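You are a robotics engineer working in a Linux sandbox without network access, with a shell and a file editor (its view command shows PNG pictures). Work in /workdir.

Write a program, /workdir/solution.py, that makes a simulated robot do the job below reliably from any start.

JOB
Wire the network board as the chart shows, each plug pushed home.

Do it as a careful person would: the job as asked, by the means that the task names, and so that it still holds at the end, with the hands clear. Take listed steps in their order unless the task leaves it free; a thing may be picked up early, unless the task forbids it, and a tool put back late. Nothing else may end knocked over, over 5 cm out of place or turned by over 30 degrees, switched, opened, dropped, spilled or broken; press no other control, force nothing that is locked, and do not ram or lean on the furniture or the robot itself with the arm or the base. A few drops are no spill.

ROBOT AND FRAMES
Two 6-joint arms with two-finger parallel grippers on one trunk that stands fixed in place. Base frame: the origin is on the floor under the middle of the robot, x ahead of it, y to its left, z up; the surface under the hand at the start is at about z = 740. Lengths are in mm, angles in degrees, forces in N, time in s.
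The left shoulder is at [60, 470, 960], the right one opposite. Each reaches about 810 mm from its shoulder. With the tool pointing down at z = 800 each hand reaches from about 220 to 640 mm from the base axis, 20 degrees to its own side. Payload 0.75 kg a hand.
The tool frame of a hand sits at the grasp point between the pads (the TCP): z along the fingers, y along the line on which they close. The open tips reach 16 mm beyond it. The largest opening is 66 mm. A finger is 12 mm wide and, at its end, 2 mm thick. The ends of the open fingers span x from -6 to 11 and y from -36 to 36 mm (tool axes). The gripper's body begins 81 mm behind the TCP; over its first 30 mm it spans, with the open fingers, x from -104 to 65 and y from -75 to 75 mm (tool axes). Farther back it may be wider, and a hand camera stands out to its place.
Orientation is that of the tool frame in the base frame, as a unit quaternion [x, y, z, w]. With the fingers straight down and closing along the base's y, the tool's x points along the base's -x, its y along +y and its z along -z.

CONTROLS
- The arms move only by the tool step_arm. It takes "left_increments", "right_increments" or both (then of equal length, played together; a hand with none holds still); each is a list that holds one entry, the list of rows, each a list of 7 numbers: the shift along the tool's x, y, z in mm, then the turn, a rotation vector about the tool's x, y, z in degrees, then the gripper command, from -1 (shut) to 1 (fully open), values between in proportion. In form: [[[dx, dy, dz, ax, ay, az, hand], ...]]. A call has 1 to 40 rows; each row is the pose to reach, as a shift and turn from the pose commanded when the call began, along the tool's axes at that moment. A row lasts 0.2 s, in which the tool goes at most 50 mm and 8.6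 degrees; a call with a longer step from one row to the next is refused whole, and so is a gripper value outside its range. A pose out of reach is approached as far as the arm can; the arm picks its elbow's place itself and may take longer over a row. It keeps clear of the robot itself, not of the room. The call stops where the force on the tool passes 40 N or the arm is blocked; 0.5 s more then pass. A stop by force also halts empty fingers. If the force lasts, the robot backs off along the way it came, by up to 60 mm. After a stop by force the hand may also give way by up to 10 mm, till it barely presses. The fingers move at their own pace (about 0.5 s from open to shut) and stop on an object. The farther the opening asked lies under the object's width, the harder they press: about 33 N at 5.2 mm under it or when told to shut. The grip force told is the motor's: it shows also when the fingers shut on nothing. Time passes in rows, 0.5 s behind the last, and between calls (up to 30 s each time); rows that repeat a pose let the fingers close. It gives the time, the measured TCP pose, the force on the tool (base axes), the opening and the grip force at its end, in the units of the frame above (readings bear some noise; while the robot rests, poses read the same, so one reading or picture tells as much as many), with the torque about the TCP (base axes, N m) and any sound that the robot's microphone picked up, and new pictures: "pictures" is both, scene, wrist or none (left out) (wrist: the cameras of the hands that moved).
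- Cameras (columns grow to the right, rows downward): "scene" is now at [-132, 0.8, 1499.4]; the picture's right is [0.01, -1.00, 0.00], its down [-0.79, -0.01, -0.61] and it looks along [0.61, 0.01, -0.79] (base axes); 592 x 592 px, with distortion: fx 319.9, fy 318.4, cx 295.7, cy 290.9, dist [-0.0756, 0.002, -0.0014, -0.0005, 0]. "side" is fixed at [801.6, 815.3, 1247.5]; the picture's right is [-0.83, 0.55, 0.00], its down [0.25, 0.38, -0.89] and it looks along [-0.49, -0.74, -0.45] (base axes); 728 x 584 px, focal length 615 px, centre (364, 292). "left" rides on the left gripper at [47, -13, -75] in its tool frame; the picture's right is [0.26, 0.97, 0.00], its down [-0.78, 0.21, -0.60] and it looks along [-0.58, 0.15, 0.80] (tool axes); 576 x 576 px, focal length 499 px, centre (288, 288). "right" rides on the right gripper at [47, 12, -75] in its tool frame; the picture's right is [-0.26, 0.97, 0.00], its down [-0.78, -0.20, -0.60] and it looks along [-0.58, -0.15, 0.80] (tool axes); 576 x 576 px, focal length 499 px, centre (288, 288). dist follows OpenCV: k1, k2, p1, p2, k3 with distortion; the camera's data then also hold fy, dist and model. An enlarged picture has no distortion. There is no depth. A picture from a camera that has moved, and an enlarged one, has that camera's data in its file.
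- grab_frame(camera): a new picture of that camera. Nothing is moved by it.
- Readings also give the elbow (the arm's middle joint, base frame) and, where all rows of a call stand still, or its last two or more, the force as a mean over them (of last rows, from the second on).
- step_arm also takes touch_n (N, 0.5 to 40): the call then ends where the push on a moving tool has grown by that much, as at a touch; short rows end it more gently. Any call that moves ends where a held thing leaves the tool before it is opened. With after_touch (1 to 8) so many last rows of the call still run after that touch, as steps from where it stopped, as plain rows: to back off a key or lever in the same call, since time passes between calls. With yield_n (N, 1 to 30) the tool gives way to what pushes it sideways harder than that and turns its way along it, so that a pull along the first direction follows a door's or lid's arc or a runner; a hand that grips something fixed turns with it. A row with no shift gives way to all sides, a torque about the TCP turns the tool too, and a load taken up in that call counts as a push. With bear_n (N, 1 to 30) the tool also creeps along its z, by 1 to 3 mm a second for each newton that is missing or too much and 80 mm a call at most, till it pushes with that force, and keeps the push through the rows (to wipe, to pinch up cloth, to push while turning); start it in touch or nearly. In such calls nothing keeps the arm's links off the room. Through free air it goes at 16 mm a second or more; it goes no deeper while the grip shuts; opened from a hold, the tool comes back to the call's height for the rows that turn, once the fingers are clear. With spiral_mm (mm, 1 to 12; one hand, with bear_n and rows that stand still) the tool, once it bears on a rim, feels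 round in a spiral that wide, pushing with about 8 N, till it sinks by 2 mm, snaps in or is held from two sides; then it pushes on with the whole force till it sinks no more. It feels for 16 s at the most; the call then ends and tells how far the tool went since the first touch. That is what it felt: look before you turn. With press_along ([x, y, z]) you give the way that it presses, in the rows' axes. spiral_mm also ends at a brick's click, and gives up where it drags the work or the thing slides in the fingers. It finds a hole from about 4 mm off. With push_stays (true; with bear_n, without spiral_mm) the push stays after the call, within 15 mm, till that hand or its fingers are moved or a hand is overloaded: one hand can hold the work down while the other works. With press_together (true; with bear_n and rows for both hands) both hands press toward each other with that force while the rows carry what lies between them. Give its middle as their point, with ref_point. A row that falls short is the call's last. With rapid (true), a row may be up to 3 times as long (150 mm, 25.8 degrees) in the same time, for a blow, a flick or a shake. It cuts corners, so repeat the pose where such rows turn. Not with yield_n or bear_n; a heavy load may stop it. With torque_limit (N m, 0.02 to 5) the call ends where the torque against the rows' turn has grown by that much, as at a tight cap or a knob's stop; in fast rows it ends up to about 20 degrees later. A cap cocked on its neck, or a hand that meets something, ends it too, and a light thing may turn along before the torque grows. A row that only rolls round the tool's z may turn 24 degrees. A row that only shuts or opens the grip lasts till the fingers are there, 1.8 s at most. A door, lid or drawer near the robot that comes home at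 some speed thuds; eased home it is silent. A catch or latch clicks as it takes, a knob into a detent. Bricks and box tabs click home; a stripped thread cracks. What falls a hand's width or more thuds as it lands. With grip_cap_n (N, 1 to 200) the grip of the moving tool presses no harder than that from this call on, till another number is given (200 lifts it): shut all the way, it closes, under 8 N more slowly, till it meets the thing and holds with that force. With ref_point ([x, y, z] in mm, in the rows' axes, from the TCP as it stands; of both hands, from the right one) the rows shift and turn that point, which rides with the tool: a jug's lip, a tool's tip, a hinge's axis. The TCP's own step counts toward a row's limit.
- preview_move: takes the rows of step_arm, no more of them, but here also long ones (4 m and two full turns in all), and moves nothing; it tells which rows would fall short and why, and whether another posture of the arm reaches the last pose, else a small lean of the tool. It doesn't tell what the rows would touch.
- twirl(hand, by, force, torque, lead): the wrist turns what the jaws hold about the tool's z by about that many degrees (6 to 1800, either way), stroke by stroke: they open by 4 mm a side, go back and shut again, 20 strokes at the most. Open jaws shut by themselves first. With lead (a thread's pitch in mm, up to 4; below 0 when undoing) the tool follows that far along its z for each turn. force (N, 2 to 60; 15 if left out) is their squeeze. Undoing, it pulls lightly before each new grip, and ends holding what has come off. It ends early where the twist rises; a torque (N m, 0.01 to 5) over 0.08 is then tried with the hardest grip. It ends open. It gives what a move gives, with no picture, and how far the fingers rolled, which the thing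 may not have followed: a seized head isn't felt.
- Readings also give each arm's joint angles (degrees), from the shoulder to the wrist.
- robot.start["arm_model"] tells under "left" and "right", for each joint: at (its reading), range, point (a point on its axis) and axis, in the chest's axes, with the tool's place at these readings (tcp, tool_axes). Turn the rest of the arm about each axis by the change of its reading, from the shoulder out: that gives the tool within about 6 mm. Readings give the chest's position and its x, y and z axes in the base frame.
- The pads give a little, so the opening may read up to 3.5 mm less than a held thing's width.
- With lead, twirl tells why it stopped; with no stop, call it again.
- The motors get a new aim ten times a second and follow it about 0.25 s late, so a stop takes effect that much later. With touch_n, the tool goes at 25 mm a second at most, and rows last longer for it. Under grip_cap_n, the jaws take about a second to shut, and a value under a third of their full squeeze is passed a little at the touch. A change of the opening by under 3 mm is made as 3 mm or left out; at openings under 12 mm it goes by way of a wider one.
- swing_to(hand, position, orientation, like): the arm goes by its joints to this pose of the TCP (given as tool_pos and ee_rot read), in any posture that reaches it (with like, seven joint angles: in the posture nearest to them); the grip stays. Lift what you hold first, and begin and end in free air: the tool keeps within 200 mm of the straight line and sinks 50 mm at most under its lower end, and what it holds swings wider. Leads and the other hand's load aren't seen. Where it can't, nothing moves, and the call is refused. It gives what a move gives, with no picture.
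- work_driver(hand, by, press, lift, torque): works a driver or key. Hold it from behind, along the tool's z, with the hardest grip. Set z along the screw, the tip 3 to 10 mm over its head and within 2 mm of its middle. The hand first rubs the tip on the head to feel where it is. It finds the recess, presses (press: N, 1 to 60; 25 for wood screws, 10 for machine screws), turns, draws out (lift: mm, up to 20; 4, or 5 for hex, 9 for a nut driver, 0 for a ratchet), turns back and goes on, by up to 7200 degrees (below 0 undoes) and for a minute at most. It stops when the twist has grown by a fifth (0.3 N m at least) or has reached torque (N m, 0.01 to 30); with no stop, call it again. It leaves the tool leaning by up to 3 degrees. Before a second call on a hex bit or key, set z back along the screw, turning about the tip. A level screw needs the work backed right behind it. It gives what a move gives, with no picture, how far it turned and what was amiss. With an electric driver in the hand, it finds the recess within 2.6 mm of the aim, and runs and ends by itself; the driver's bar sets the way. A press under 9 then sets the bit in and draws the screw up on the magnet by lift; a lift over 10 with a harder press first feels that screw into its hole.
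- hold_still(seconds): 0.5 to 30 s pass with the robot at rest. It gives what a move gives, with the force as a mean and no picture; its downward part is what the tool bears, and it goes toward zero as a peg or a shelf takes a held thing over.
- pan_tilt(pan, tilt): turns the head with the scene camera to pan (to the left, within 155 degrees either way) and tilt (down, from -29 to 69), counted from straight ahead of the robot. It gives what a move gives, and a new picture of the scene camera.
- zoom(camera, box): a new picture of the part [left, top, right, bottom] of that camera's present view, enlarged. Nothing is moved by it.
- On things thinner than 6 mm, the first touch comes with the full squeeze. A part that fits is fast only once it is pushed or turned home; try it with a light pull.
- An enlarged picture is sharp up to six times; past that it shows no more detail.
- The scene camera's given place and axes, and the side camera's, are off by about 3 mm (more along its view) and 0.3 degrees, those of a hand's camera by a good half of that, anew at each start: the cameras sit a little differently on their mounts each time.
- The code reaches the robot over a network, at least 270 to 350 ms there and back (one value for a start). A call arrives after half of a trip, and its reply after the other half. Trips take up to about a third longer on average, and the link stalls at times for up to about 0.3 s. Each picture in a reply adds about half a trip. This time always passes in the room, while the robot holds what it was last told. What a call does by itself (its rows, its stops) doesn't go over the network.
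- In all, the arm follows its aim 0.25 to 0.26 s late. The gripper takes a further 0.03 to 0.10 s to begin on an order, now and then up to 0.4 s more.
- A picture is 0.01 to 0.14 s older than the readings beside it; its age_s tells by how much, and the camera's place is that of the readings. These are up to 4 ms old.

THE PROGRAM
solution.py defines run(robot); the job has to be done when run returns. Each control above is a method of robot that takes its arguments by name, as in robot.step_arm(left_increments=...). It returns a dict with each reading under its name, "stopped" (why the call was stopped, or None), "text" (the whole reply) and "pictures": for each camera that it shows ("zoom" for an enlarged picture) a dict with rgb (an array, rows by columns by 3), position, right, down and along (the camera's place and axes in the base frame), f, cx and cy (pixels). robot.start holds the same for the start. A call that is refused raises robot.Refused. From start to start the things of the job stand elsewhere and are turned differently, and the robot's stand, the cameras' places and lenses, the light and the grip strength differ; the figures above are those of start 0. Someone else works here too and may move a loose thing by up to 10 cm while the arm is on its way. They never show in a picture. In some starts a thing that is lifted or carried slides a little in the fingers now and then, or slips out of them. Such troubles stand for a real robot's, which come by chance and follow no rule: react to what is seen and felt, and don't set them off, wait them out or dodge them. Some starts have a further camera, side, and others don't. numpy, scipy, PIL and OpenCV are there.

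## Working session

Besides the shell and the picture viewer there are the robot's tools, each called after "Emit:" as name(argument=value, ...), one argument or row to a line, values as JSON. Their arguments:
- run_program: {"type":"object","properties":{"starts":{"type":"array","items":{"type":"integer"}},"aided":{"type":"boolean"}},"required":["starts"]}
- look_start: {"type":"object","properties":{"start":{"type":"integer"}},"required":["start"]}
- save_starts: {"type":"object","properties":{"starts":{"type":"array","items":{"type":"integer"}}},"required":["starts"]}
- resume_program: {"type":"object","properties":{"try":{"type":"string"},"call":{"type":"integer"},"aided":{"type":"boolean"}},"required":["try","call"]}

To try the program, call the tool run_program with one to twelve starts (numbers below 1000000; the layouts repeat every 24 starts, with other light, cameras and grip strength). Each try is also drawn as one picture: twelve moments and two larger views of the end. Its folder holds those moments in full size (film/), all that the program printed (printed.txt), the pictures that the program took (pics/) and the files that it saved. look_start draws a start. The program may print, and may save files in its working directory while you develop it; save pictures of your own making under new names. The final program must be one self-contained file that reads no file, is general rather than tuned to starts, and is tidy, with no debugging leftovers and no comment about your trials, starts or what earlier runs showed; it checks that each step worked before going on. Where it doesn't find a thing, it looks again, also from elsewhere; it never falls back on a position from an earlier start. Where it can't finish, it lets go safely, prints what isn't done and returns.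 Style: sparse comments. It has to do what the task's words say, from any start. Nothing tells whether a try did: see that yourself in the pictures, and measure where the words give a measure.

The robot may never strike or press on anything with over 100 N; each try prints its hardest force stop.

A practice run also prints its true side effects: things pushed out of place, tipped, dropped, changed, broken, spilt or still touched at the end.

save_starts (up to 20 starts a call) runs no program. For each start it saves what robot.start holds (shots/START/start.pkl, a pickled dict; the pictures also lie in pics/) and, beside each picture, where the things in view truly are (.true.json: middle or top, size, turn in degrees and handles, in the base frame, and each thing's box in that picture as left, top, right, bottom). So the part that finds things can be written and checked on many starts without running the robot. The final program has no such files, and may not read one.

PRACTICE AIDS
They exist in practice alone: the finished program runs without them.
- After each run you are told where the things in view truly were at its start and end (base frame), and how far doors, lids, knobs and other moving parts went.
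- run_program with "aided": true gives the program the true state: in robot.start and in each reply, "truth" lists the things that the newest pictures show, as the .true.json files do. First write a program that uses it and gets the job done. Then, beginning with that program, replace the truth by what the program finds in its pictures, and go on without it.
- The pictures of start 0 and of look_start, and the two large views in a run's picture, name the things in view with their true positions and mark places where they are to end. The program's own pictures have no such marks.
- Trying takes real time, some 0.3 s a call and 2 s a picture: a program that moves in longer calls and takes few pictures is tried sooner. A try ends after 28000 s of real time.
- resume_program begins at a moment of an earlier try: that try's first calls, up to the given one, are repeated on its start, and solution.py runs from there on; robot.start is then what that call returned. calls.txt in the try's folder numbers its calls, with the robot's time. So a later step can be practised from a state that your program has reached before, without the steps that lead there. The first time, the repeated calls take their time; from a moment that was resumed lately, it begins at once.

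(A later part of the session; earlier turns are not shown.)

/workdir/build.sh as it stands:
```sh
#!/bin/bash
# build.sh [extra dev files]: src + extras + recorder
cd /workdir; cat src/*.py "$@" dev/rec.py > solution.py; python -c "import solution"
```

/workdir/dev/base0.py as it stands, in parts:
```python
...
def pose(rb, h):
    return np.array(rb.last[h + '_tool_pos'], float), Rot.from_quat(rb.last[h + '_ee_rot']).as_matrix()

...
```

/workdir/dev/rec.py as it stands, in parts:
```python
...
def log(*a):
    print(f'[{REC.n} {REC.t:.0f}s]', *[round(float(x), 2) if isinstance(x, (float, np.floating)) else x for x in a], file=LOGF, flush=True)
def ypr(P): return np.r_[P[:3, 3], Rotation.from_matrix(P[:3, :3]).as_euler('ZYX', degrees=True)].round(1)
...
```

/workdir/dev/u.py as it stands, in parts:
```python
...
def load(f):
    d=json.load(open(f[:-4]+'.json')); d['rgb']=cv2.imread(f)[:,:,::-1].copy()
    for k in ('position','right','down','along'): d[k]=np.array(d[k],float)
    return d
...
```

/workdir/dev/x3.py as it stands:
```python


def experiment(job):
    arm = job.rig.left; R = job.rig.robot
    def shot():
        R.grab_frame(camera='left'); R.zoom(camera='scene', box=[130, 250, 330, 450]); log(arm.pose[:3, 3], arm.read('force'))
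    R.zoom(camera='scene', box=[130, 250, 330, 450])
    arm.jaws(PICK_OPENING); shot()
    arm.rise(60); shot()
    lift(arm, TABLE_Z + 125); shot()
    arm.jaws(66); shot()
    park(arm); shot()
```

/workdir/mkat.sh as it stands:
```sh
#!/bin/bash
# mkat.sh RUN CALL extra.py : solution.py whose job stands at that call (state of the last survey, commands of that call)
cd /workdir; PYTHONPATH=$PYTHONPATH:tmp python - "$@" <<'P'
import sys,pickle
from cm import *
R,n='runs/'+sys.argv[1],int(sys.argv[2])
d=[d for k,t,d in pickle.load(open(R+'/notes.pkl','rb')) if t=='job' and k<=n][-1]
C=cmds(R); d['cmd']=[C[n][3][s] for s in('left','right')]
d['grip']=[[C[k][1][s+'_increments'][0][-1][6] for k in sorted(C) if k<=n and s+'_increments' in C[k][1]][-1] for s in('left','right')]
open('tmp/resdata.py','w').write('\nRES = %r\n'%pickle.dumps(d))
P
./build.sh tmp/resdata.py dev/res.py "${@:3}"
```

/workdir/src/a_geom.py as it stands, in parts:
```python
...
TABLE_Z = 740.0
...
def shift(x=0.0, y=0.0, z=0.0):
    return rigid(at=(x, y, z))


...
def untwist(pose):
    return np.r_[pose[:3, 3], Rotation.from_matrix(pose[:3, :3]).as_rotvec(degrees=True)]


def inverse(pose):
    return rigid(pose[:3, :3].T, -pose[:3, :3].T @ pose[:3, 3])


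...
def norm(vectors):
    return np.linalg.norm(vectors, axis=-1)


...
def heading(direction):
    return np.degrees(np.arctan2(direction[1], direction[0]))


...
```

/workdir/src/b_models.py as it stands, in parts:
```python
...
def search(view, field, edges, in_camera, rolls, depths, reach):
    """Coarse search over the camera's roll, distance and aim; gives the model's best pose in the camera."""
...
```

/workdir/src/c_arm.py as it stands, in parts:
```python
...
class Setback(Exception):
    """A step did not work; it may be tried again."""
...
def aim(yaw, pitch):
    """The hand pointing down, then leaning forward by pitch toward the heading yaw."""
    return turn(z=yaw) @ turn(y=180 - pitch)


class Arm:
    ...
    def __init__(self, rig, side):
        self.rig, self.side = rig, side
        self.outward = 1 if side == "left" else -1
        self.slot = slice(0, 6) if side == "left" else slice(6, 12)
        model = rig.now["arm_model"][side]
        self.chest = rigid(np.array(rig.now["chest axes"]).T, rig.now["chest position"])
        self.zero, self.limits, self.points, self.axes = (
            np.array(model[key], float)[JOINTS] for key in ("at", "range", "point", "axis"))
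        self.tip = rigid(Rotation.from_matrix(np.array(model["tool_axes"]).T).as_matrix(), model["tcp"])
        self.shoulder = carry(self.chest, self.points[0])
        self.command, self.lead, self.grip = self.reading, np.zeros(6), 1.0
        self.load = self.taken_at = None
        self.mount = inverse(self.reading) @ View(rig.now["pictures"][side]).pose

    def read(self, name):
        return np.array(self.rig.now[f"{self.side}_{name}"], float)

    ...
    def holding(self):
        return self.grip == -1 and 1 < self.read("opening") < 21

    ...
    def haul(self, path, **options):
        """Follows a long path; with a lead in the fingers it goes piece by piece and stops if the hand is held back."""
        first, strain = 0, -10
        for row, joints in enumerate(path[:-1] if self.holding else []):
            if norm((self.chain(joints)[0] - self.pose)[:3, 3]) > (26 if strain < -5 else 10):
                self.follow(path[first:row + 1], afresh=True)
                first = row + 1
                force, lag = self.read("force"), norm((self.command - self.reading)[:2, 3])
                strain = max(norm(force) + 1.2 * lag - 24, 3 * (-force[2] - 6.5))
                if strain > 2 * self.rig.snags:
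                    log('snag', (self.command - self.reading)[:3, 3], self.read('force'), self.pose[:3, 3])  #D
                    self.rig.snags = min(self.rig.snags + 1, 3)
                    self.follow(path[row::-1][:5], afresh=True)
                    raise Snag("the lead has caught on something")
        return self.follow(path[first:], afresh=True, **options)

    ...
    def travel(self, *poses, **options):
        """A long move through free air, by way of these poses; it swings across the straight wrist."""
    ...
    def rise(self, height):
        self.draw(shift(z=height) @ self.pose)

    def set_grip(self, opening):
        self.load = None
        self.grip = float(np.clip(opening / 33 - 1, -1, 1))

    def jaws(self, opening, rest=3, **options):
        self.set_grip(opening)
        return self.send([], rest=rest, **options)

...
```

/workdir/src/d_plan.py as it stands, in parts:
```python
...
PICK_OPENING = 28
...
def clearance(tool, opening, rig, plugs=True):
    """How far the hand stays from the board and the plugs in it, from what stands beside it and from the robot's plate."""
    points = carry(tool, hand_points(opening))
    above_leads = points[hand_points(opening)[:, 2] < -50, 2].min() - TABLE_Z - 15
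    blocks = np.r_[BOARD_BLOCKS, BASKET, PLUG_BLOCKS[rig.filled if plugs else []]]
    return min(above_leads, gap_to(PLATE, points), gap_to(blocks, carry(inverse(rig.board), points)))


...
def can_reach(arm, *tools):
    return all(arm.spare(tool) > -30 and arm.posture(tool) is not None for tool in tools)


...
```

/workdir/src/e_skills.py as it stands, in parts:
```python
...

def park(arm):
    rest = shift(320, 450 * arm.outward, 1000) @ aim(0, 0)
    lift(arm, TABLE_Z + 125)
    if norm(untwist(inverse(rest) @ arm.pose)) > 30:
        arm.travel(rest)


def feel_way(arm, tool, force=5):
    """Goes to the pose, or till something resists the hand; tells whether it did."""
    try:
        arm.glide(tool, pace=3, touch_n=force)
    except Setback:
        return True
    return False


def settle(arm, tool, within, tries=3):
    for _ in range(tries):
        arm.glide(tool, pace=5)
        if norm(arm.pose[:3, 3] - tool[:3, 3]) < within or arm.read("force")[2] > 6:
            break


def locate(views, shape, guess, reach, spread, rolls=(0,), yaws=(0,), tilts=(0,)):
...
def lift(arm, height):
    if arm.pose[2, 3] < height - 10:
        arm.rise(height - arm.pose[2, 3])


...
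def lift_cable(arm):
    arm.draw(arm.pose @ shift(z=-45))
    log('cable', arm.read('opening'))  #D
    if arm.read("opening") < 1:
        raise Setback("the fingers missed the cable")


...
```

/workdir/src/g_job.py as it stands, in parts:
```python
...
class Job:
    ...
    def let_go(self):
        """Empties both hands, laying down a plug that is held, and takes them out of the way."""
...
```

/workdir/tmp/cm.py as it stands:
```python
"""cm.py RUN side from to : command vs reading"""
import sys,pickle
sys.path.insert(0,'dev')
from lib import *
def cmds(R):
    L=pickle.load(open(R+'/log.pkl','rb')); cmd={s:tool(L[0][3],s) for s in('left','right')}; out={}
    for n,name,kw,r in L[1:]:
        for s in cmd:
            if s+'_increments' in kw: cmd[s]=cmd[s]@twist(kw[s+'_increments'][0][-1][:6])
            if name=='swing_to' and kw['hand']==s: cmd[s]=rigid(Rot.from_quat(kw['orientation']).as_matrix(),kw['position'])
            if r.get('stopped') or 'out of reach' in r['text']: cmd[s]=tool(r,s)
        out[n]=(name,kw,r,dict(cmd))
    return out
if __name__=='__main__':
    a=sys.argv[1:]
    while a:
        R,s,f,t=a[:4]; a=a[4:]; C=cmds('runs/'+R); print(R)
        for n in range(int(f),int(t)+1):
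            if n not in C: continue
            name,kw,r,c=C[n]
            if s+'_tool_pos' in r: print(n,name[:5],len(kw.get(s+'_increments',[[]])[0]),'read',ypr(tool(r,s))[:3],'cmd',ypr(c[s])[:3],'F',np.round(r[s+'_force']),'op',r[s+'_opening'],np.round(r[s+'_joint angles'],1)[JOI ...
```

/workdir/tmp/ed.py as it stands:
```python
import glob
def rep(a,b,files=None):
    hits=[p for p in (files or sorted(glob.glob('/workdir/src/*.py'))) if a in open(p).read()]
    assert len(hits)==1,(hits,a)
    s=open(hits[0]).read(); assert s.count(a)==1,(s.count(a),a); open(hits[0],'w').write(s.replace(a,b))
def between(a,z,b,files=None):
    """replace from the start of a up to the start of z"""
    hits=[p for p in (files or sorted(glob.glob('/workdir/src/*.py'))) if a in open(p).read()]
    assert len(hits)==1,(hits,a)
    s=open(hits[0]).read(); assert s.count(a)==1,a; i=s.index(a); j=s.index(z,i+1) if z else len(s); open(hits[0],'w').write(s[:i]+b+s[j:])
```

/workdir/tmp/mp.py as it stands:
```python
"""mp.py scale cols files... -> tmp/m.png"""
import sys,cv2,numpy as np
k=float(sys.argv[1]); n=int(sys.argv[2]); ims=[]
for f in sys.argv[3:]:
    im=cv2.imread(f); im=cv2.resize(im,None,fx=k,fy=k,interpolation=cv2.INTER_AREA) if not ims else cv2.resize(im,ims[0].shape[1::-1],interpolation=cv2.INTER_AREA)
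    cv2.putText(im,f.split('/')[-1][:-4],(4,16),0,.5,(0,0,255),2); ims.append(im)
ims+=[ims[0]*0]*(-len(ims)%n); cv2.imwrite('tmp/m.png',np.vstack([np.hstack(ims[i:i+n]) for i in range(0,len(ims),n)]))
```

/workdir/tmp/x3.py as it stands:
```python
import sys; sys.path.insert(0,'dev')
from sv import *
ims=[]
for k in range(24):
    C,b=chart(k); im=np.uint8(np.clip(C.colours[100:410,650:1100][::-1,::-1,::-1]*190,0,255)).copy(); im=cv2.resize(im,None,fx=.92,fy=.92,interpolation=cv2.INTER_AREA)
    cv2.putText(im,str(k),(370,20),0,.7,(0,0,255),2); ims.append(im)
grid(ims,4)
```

View /workdir/tmp/m.png

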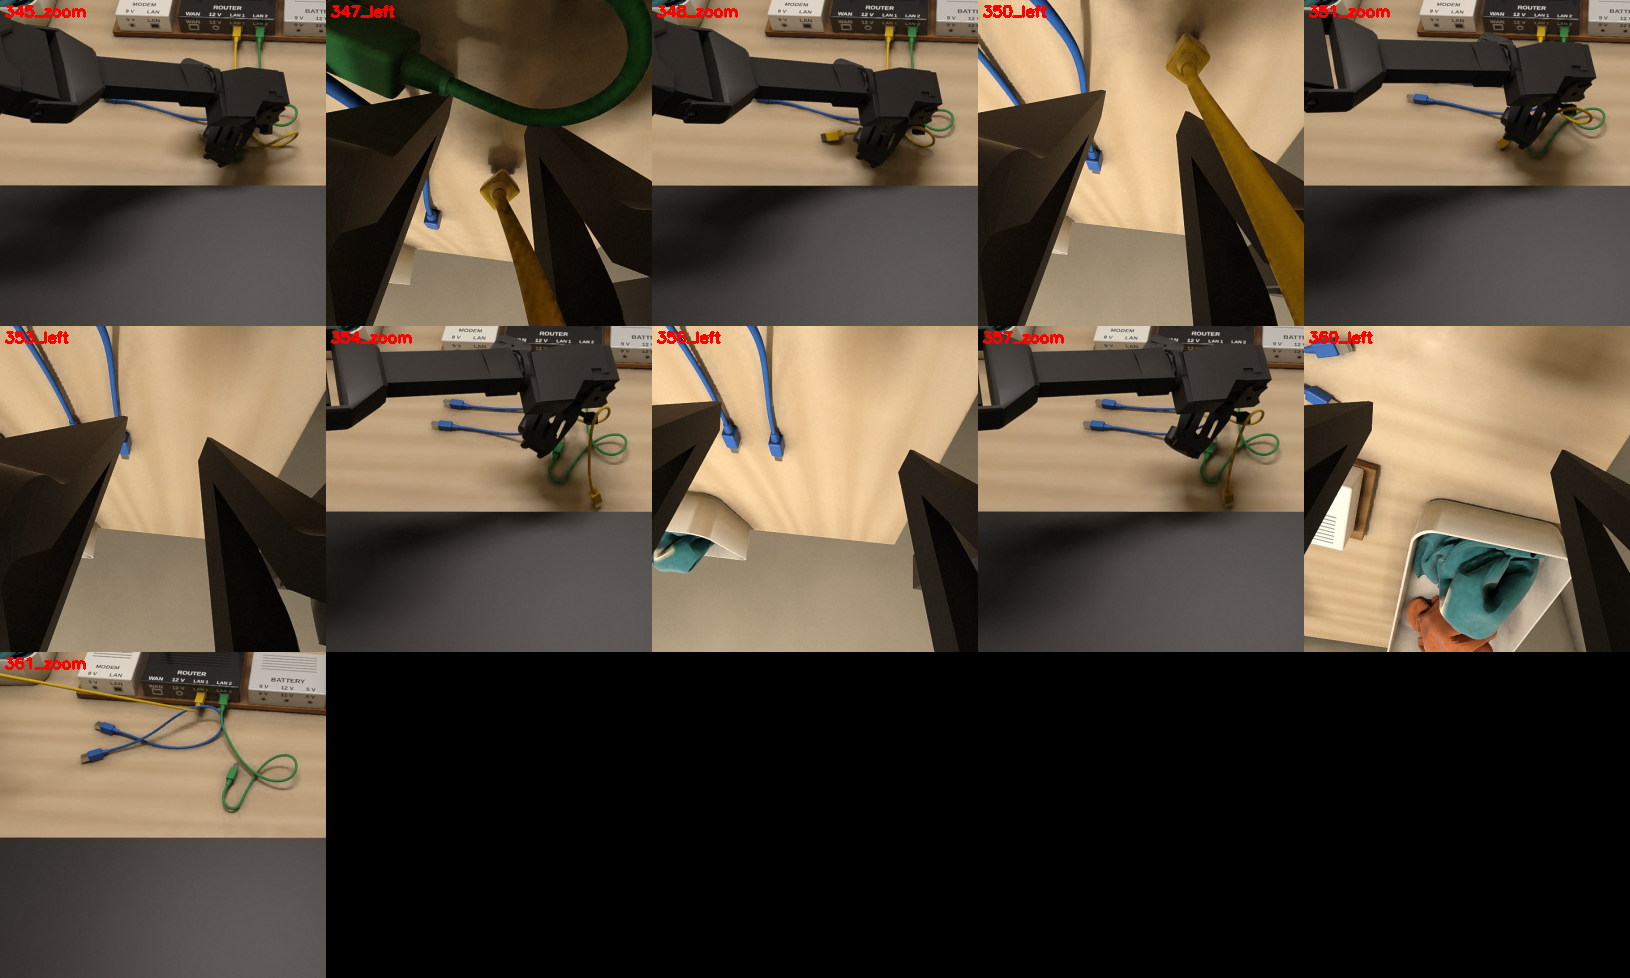

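```bash
cd /workdir; python - <<'E'
import glob,re,collections
T=collections.defaultdict(lambda:[0,0,[]])
for f in sorted(glob.glob('runs/02[3-9]_*/log.txt')):
    cur=None
    for l in open(f):
        if '=====' in l:
            m=re.search(r"===== (\d+) (tow|pull) .*\['(left|right)', (-?\d+)",l); cur=None
            if m: cur=('net' if int(m[1]) in (1,2,4,5,9,11) else 'pow',m[2],int(m[4])); T[cur][0]+=1
        if 'SETBACK' in l and cur: T[cur][1]+=1; T[cur][2].append(l.split('SETBACK')[1].strip()[4:22]); cur=None
for k in sorted(T): print(k,T[k][:2],dict(collections.Counter(T[k][2])))
E
```

```text
('net', 'pull', 0) [3, 2] {'plug does not lie ': 1, 'plug is not where ': 1}
('net', 'pull', 10) [2, 1] {'e is no room for t': 1}
('net', 'pull', 20) [8, 5] {'fingers missed the': 2, 'lead has caught on': 2, 'plug does not lie ': 1}
('net', 'pull', 30) [38, 16] {'plug does not lie ': 7, 'fingers missed the': 5, 'plug is not where ': 1, 'lead has caught on': 2, 'ped in row 7 (left': 1}
('net', 'pull', 40) [9, 6] {'plug does not lie ': 1, 'ped in row 8 (left': 1, 'se was out of reac': 1, 'e is no room for t': 1, 'ped in row 5 (left': 1, 'fingers missed the': 1}
('net', 'tow', -30) [1, 0] {}
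('net', 'tow', -15) [4, 3] {'plug is not where ': 2, 'lead has caught on': 1}
('net', 'tow', 0) [3, 0] {}
('net', 'tow', 20) [5, 1] {'lead has caught on': 1}
('net', 'tow', 30) [129, 10] {'plug does not lie ': 6, 'lead has caught on': 3, 'fingers do not hol': 1}
('net', 'tow', 40) [4, 1] {'ped in row 5 (left': 1}
('pow', 'pull', 20) [1, 1] {'lead has caught on': 1}
('pow', 'pull', 30) [14, 5] {'lead has caught on': 3, 'se was out of reac': 1, 'ped in row 5 (righ': 1}
('pow', 'tow', -15) [9, 2] {'ped in row 1 (righ': 1, 'fingers do not hol': 1}
('pow', 'tow', 0) [4, 2] {'plug is not where ': 1, 'lead has caught on': 1}
('pow', 'tow', 10) [4, 1] {'plug does not lie ': 1}
('pow', 'tow', 20) [1, 0] {}
('pow', 'tow', 30) [106, 7] {'lead has caught on': 3, 'plug does not lie ': 3, 'fingers do not hol': 1}
('pow', 'tow', 40) [18, 1] {'fingers do not hol': 1}
```

```bash
cd /workdir && cat > tmp/p22.py <<'E'
from ed import *
rep("self.load = self.taken_at = None\n", "self.load = self.taken_at = self.left_at = None\n")
rep('self.grip == -1 and 1 < self.read("opening") < 21', 'self.grip == -1 and 0.1 < self.read("opening") < 21')
rep("with a lead in the fingers it goes piece by piece and stops if the hand is held back.", "if a lead may hang on the hand, it goes piece by piece and stops when held back.")
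rep("path[:-1] if self.holding else []", "path[:-1] if self.holding or self.left_at is not None else []")
rep("""    def set_grip(self, opening):
        self.load = None
""", """    def set_grip(self, opening):
        if self.holding:
            self.left_at = self.pose
        self.load = None
""")
rep('''    if arm.read("opening") < 1:
        raise Setback("the fingers missed the cable")''', '''    if not arm.holding:
        raise Setback("the fingers missed the cable")''')
between("def park(arm):", "def feel_way", '''def park(arm):
    rest = shift(320, 450 * arm.outward, 1000) @ aim(0, 0)
    try:
        lift(arm, TABLE_Z + 125)
        if norm(untwist(inverse(rest) @ arm.pose)) > 30:
            arm.travel(rest)
    except Snag:
        shed(arm)
        raise
    arm.left_at = None


def shed(arm):
    """Goes back to where the hand let go and tilts it, so that a lead that has caught on its camera slides off."""
    camera = np.r_[(arm.left_at @ arm.mount)[:2, 3], TABLE_Z + 130]
    for pitch, yaw in product((80, 60), (0, 30, -30, 60, -60)):
        tool = shift(*camera) @ aim(heading(camera - arm.shoulder) + yaw, pitch) @ shift(*-arm.mount[:3, 3])
        if can_reach(arm, tool) and clearance(tool, PICK_OPENING, arm.rig) > 25:
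            log('shed', pitch, yaw, ypr(tool))  #D
            return arm.travel(tool)


''')
E
PYTHONPATH=tmp python tmp/p22.py && cat > dev/x3.py <<'E'


def experiment(job):
    arm = job.rig.left; R = job.rig.robot
    def shot():
        R.zoom(camera='scene', box=[60, 170, 360, 470]); log(arm.pose[:3, 3], arm.read('force'))
    arm.jaws(PICK_OPENING)
    arm.rise(60)
    for _ in range(3):
        try:
            job.let_go(); break
        except Setback as s:
            log('SETBACK', s); shot()
    shot()
E
./mkat.sh 029_start207 302 dev/x3.py
```

```text
(no output)
```

Emit:
resume_program(
  try="029_start207",
  call=302,
)

```text
start 207: the program ran to its end; ended at 910 s after 52 calls; force stops 0; side effects: none; picture: runs/031_start207/film.png
truly, at the start (base frame, mm): network board middle [584.0, -40.0, 815.0], turned -92.0 degrees; blue network lead middle [388.0, 254.0, 745.0]; network plug middle [412.0, 384.0, 747.0], turned -44.0 degrees; network plug middle [450.0, 372.0, 747.0], turned 2.0 degrees; yellow network lead middle [342.0, 271.0, 746.0]; network plug middle [327.0, 403.0, 747.0], turned -25.0 degrees; network plug middle [367.0, 402.0, 747.0], turned 4.0 degrees; green network lead middle [297.0, 246.0, 750.0]; network plug middle [245.0, 368.0, 747.0], turned 44.0 degrees; network plug middle [283.0, 379.0, 747.0], turned 36.0 degrees; black power lead middle [335.0, -276.0, 743.0]; power plug middle [324.0, -146.0, 745.0], turned -2.0 degrees; power plug middle [364.0, -147.0, 745.0], turned -1.0 degrees; black power lead middle [243.0, -360.0, 743.0]; power plug middle [264.0, -231.0, 745.0], turned -15.0 degrees; power plug middle [302.0, -242.0, 745.0], turned -15.0 degrees
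truly, at the end (base frame, mm): network board middle [565.0, -9.0, 815.0], turned -94.0 degrees; blue network lead middle [430.0, 143.0, 756.0]; network plug middle [390.0, 268.0, 746.0], turned -160.0 degrees; network plug middle [427.0, 267.0, 746.0], turned 173.0 degrees; yellow network lead middle [286.0, 74.0, 731.0]; network plug middle [189.0, 72.0, 580.0], turned -47.0 degrees; network plug middle [492.0, 92.0, 774.0], turned 84.0 degrees; green network lead middle [341.0, 19.0, 758.0]; network plug middle [489.0, 49.0, 774.0], turned -93.0 degrees; network plug middle [330.0, 59.0, 752.0], turned 129.0 degrees; black power lead middle [335.0, -276.0, 743.0]; power plug middle [324.0, -146.0, 745.0], turned -2.0 degrees; power plug middle [365.0, -147.0, 746.0], turned -1.0 degrees; black power lead middle [243.0, -360.0, 743.0]; power plug middle [264.0, -231.0, 745.0], turned -15.0 degrees; power plug middle [302.0, -242.0, 745.0], turned -15.0 degrees
```

```bash
cd /workdir; cat runs/031_start207/log.txt | cut -c1-150; python - <<'E'
import pickle,numpy as np
for n,name,kw,r in pickle.load(open('runs/031_start207/log.pkl','rb'))[4:]:
    if 'left_tool_pos' in r and name!='zoom': print(n,name[:5],np.round(r['left_tool_pos']).astype(int),np.round(r['left_force']).astype(int),end=' | ')
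E
python tmp/mp.py 0.8 3 $(ls runs/031_start207/pics/*zoom.png) runs/031_start207/film/11*
```

```text
[21 873s] snag [0.78 8.56 7.81] [ 9.4 -9.7 -7.5] [318.19 416.13 985.72]
[22 875s] shed 80 0 [ 320.8  -55.   903.   115.2   80.  -180. ]
[35 891s] SETBACK the lead has caught on something
[36 891s] [318.92 -50.94 891.17] [-0.5  3.2  0.4]
[52 910s] [317.46 449.81 995.9 ] [ 0.2  0.2 -1.6]
[52 910s] real 177.45 cpu 0.89
4 step_ [294  81 760] [-3  7  2] | 5 step_ [294  83 791] [ 2 -4 -3] | 6 step_ [294  82 815] [ 1  0 -5] | 7 step_ [294  85 847] [ 0  1 -3] | 8 step_ [294  84 859] [ 0  1 -3] | 9 step_ [297 112 866] [ 3 -7 -2] | 10 step_ [300 143 880] [ 3 -6 -1] | 11 step_ [302 169 891] [ 3 -6 -2] | 12 step_ [306 199 902] [ 4 -6 -2] | 13 step_ [308 231 914] [ 4 -5 -1] | 14 step_ [311 265 928] [ 4 -5 -1] | 15 step_ [314 298 942] [ 4 -4  0] | 16 step_ [318 332 954] [ 4 -3  0] | 17 step_ [320 362 965] [ 3 -2  1] | 18 step_ [322 386 972] [ 8 -9 -5] | 19 step_ [326 396 978] [ 9 -8 -6] | 20 step_ [324 407 980] [10 -9 -5] | 21 step_ [326 415 986] [  9 -10  -8] | 22 step_ [320 377 969] [-4  1 -1] | 23 step_ [329 350 963] [ 4 -1  1] | 24 step_ [337 317 961] [ 3 -1  1] | 25 step_ [344 275 958] [1 0 2] | 26 step_ [344 229 955] [0 0 2] | 27 step_ [340 184 948] [0 0 2] | 28 step_ [330 143 941] [ 0 -2  2] | 29 step_ [326 125 938] [ 0 -1  2] | 30 swing [318  49 914] [-4  3  2] | 31 step_ [316  27 909] [-3  3  2] | 32 step_ [316  -7 903] [-1  4  1] | 33 step_ [317 -32 898] [-2  4  2] | 34 step_ [317 -52 894] [-2  4  2] | 35 step_ [317 -54 898] [0 3 0] | 37 step_ [316 -16 891] [ 2 -4 -4] | 38 step_ [316  16 900] [ 2 -4 -3] | 39 step_ [318  55 910] [ 1 -5 -3] | 40 step_ [319  79 916] [ 3 -4 -2] | 41 swing [327 173 940] [ 2 -5 -1] | 42 step_ [333 198 944] [-1  0 -3] | 43 step_ [339 220 950] [-1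  0 -3] | 44 step_ [347 245 956] [-1  0 -4] | 45 step_ [351 271 961] [-1  0 -3] | 46 step_ [354 296 966] [ 0 -1 -3] | 47 step_ [356 322 971] [ 0  0 -2] | 48 step_ [352 370 980] [ 0  0 -3] | 49 step_ [343 409 988] [ 0  0 -3] | 50 step_ [333 435 994] [-1 -1 -3] | 51 step_ [326 450 996] [ 0  0 -2] | 
```

View /workdir/tmp/m.png

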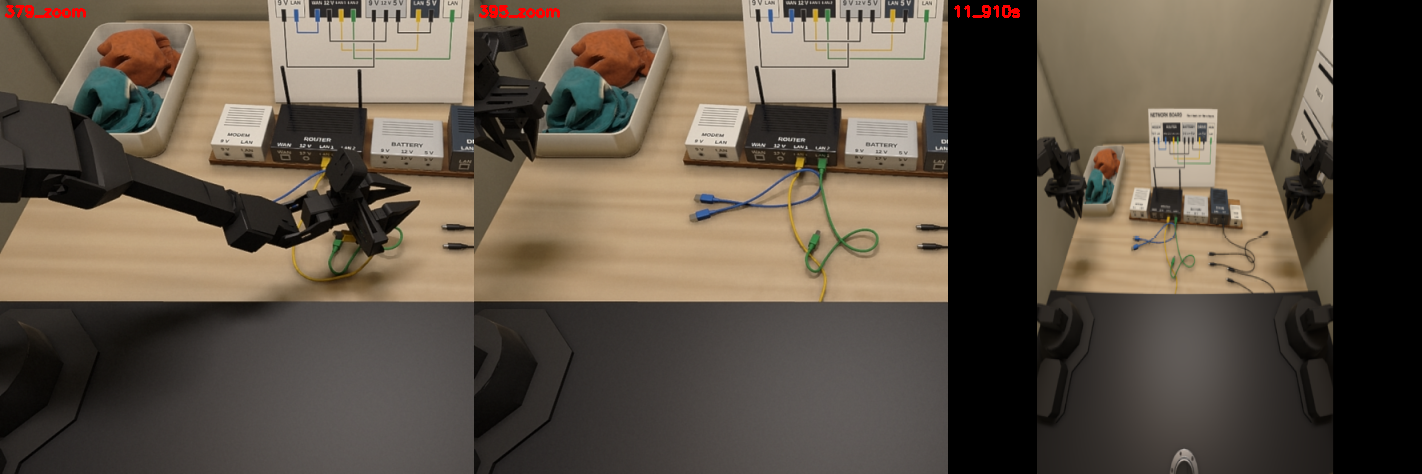

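```bash
cd /workdir && python - <<'E'
import cv2,glob
im=cv2.imread('runs/031_start207/pics/379_zoom.png'); print(im.shape); h=im.shape[0]
cv2.imwrite('tmp/m.png',cv2.resize(im[int(.28*h):int(.68*h),int(.5*h):h],None,fx=3,fy=3,interpolation=cv2.INTER_CUBIC))
E
ls runs/031_start207/ runs/031_start207/film; grep -c . runs/031_start207/calls.txt; tail -22 runs/031_start207/calls.txt | head -8
```

```text
(592, 592, 3)
runs/031_start207/:
calls.txt
film
film.png
log.pkl
log.txt
notes.pkl
pics
printed.txt
solution.py

runs/031_start207/film:
00_845s.png
01_845s.png
02_845s.png
03_890s.png
04_890s.png
05_890s.png
06_890s.png
07_890s.png
08_890s.png
09_910s.png
10_910s.png
11_910s.png
354
333 886.1 s step_arm
334 887.3 s step_arm
335 888.5 s step_arm
336 890.0 s step_arm
337 891.0 s step_arm
338 891.3 s zoom
339 893.4 s step_arm
340 894.7 s step_arm
```

View /workdir/tmp/m.png

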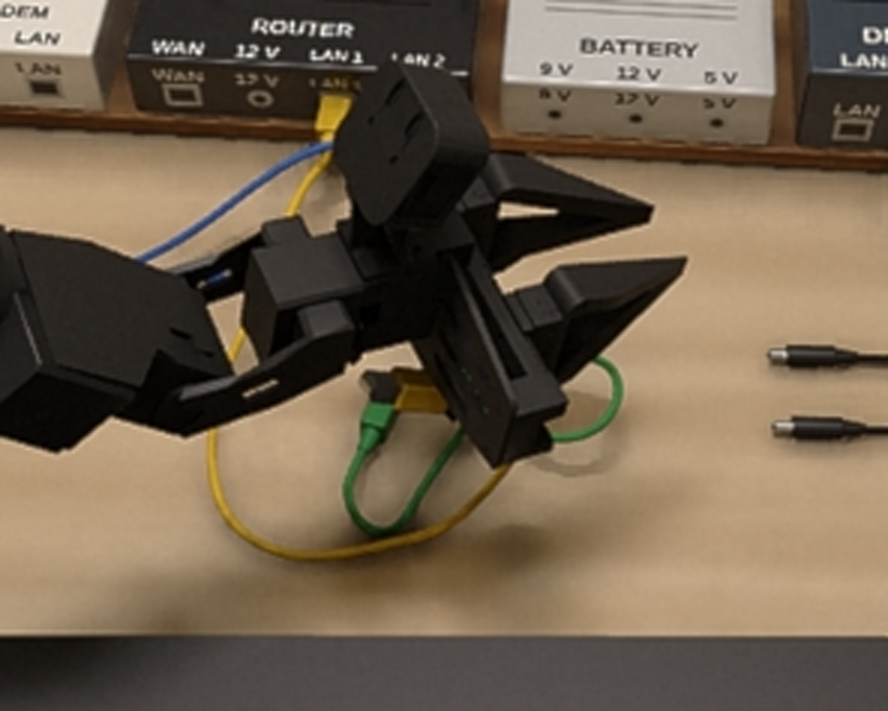

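```bash
cd /workdir; ls; wc -l src/*.py; cat build.sh
```

```text
build.sh
dev
mkat.sh
mkpush.sh
mkres.sh
pics
runs
shots
solution.py
src
start0
tmp
  218 src/a_geom.py
  141 src/b_models.py
  322 src/c_arm.py
  115 src/d_plan.py
  427 src/e_skills.py
  324 src/f_survey.py
  411 src/g_job.py
 1958 total
#!/bin/bash
# build.sh [extra dev files]: src + extras + recorder
cd /workdir; cat src/*.py "$@" dev/rec.py > solution.py; python -c "import solution"
```

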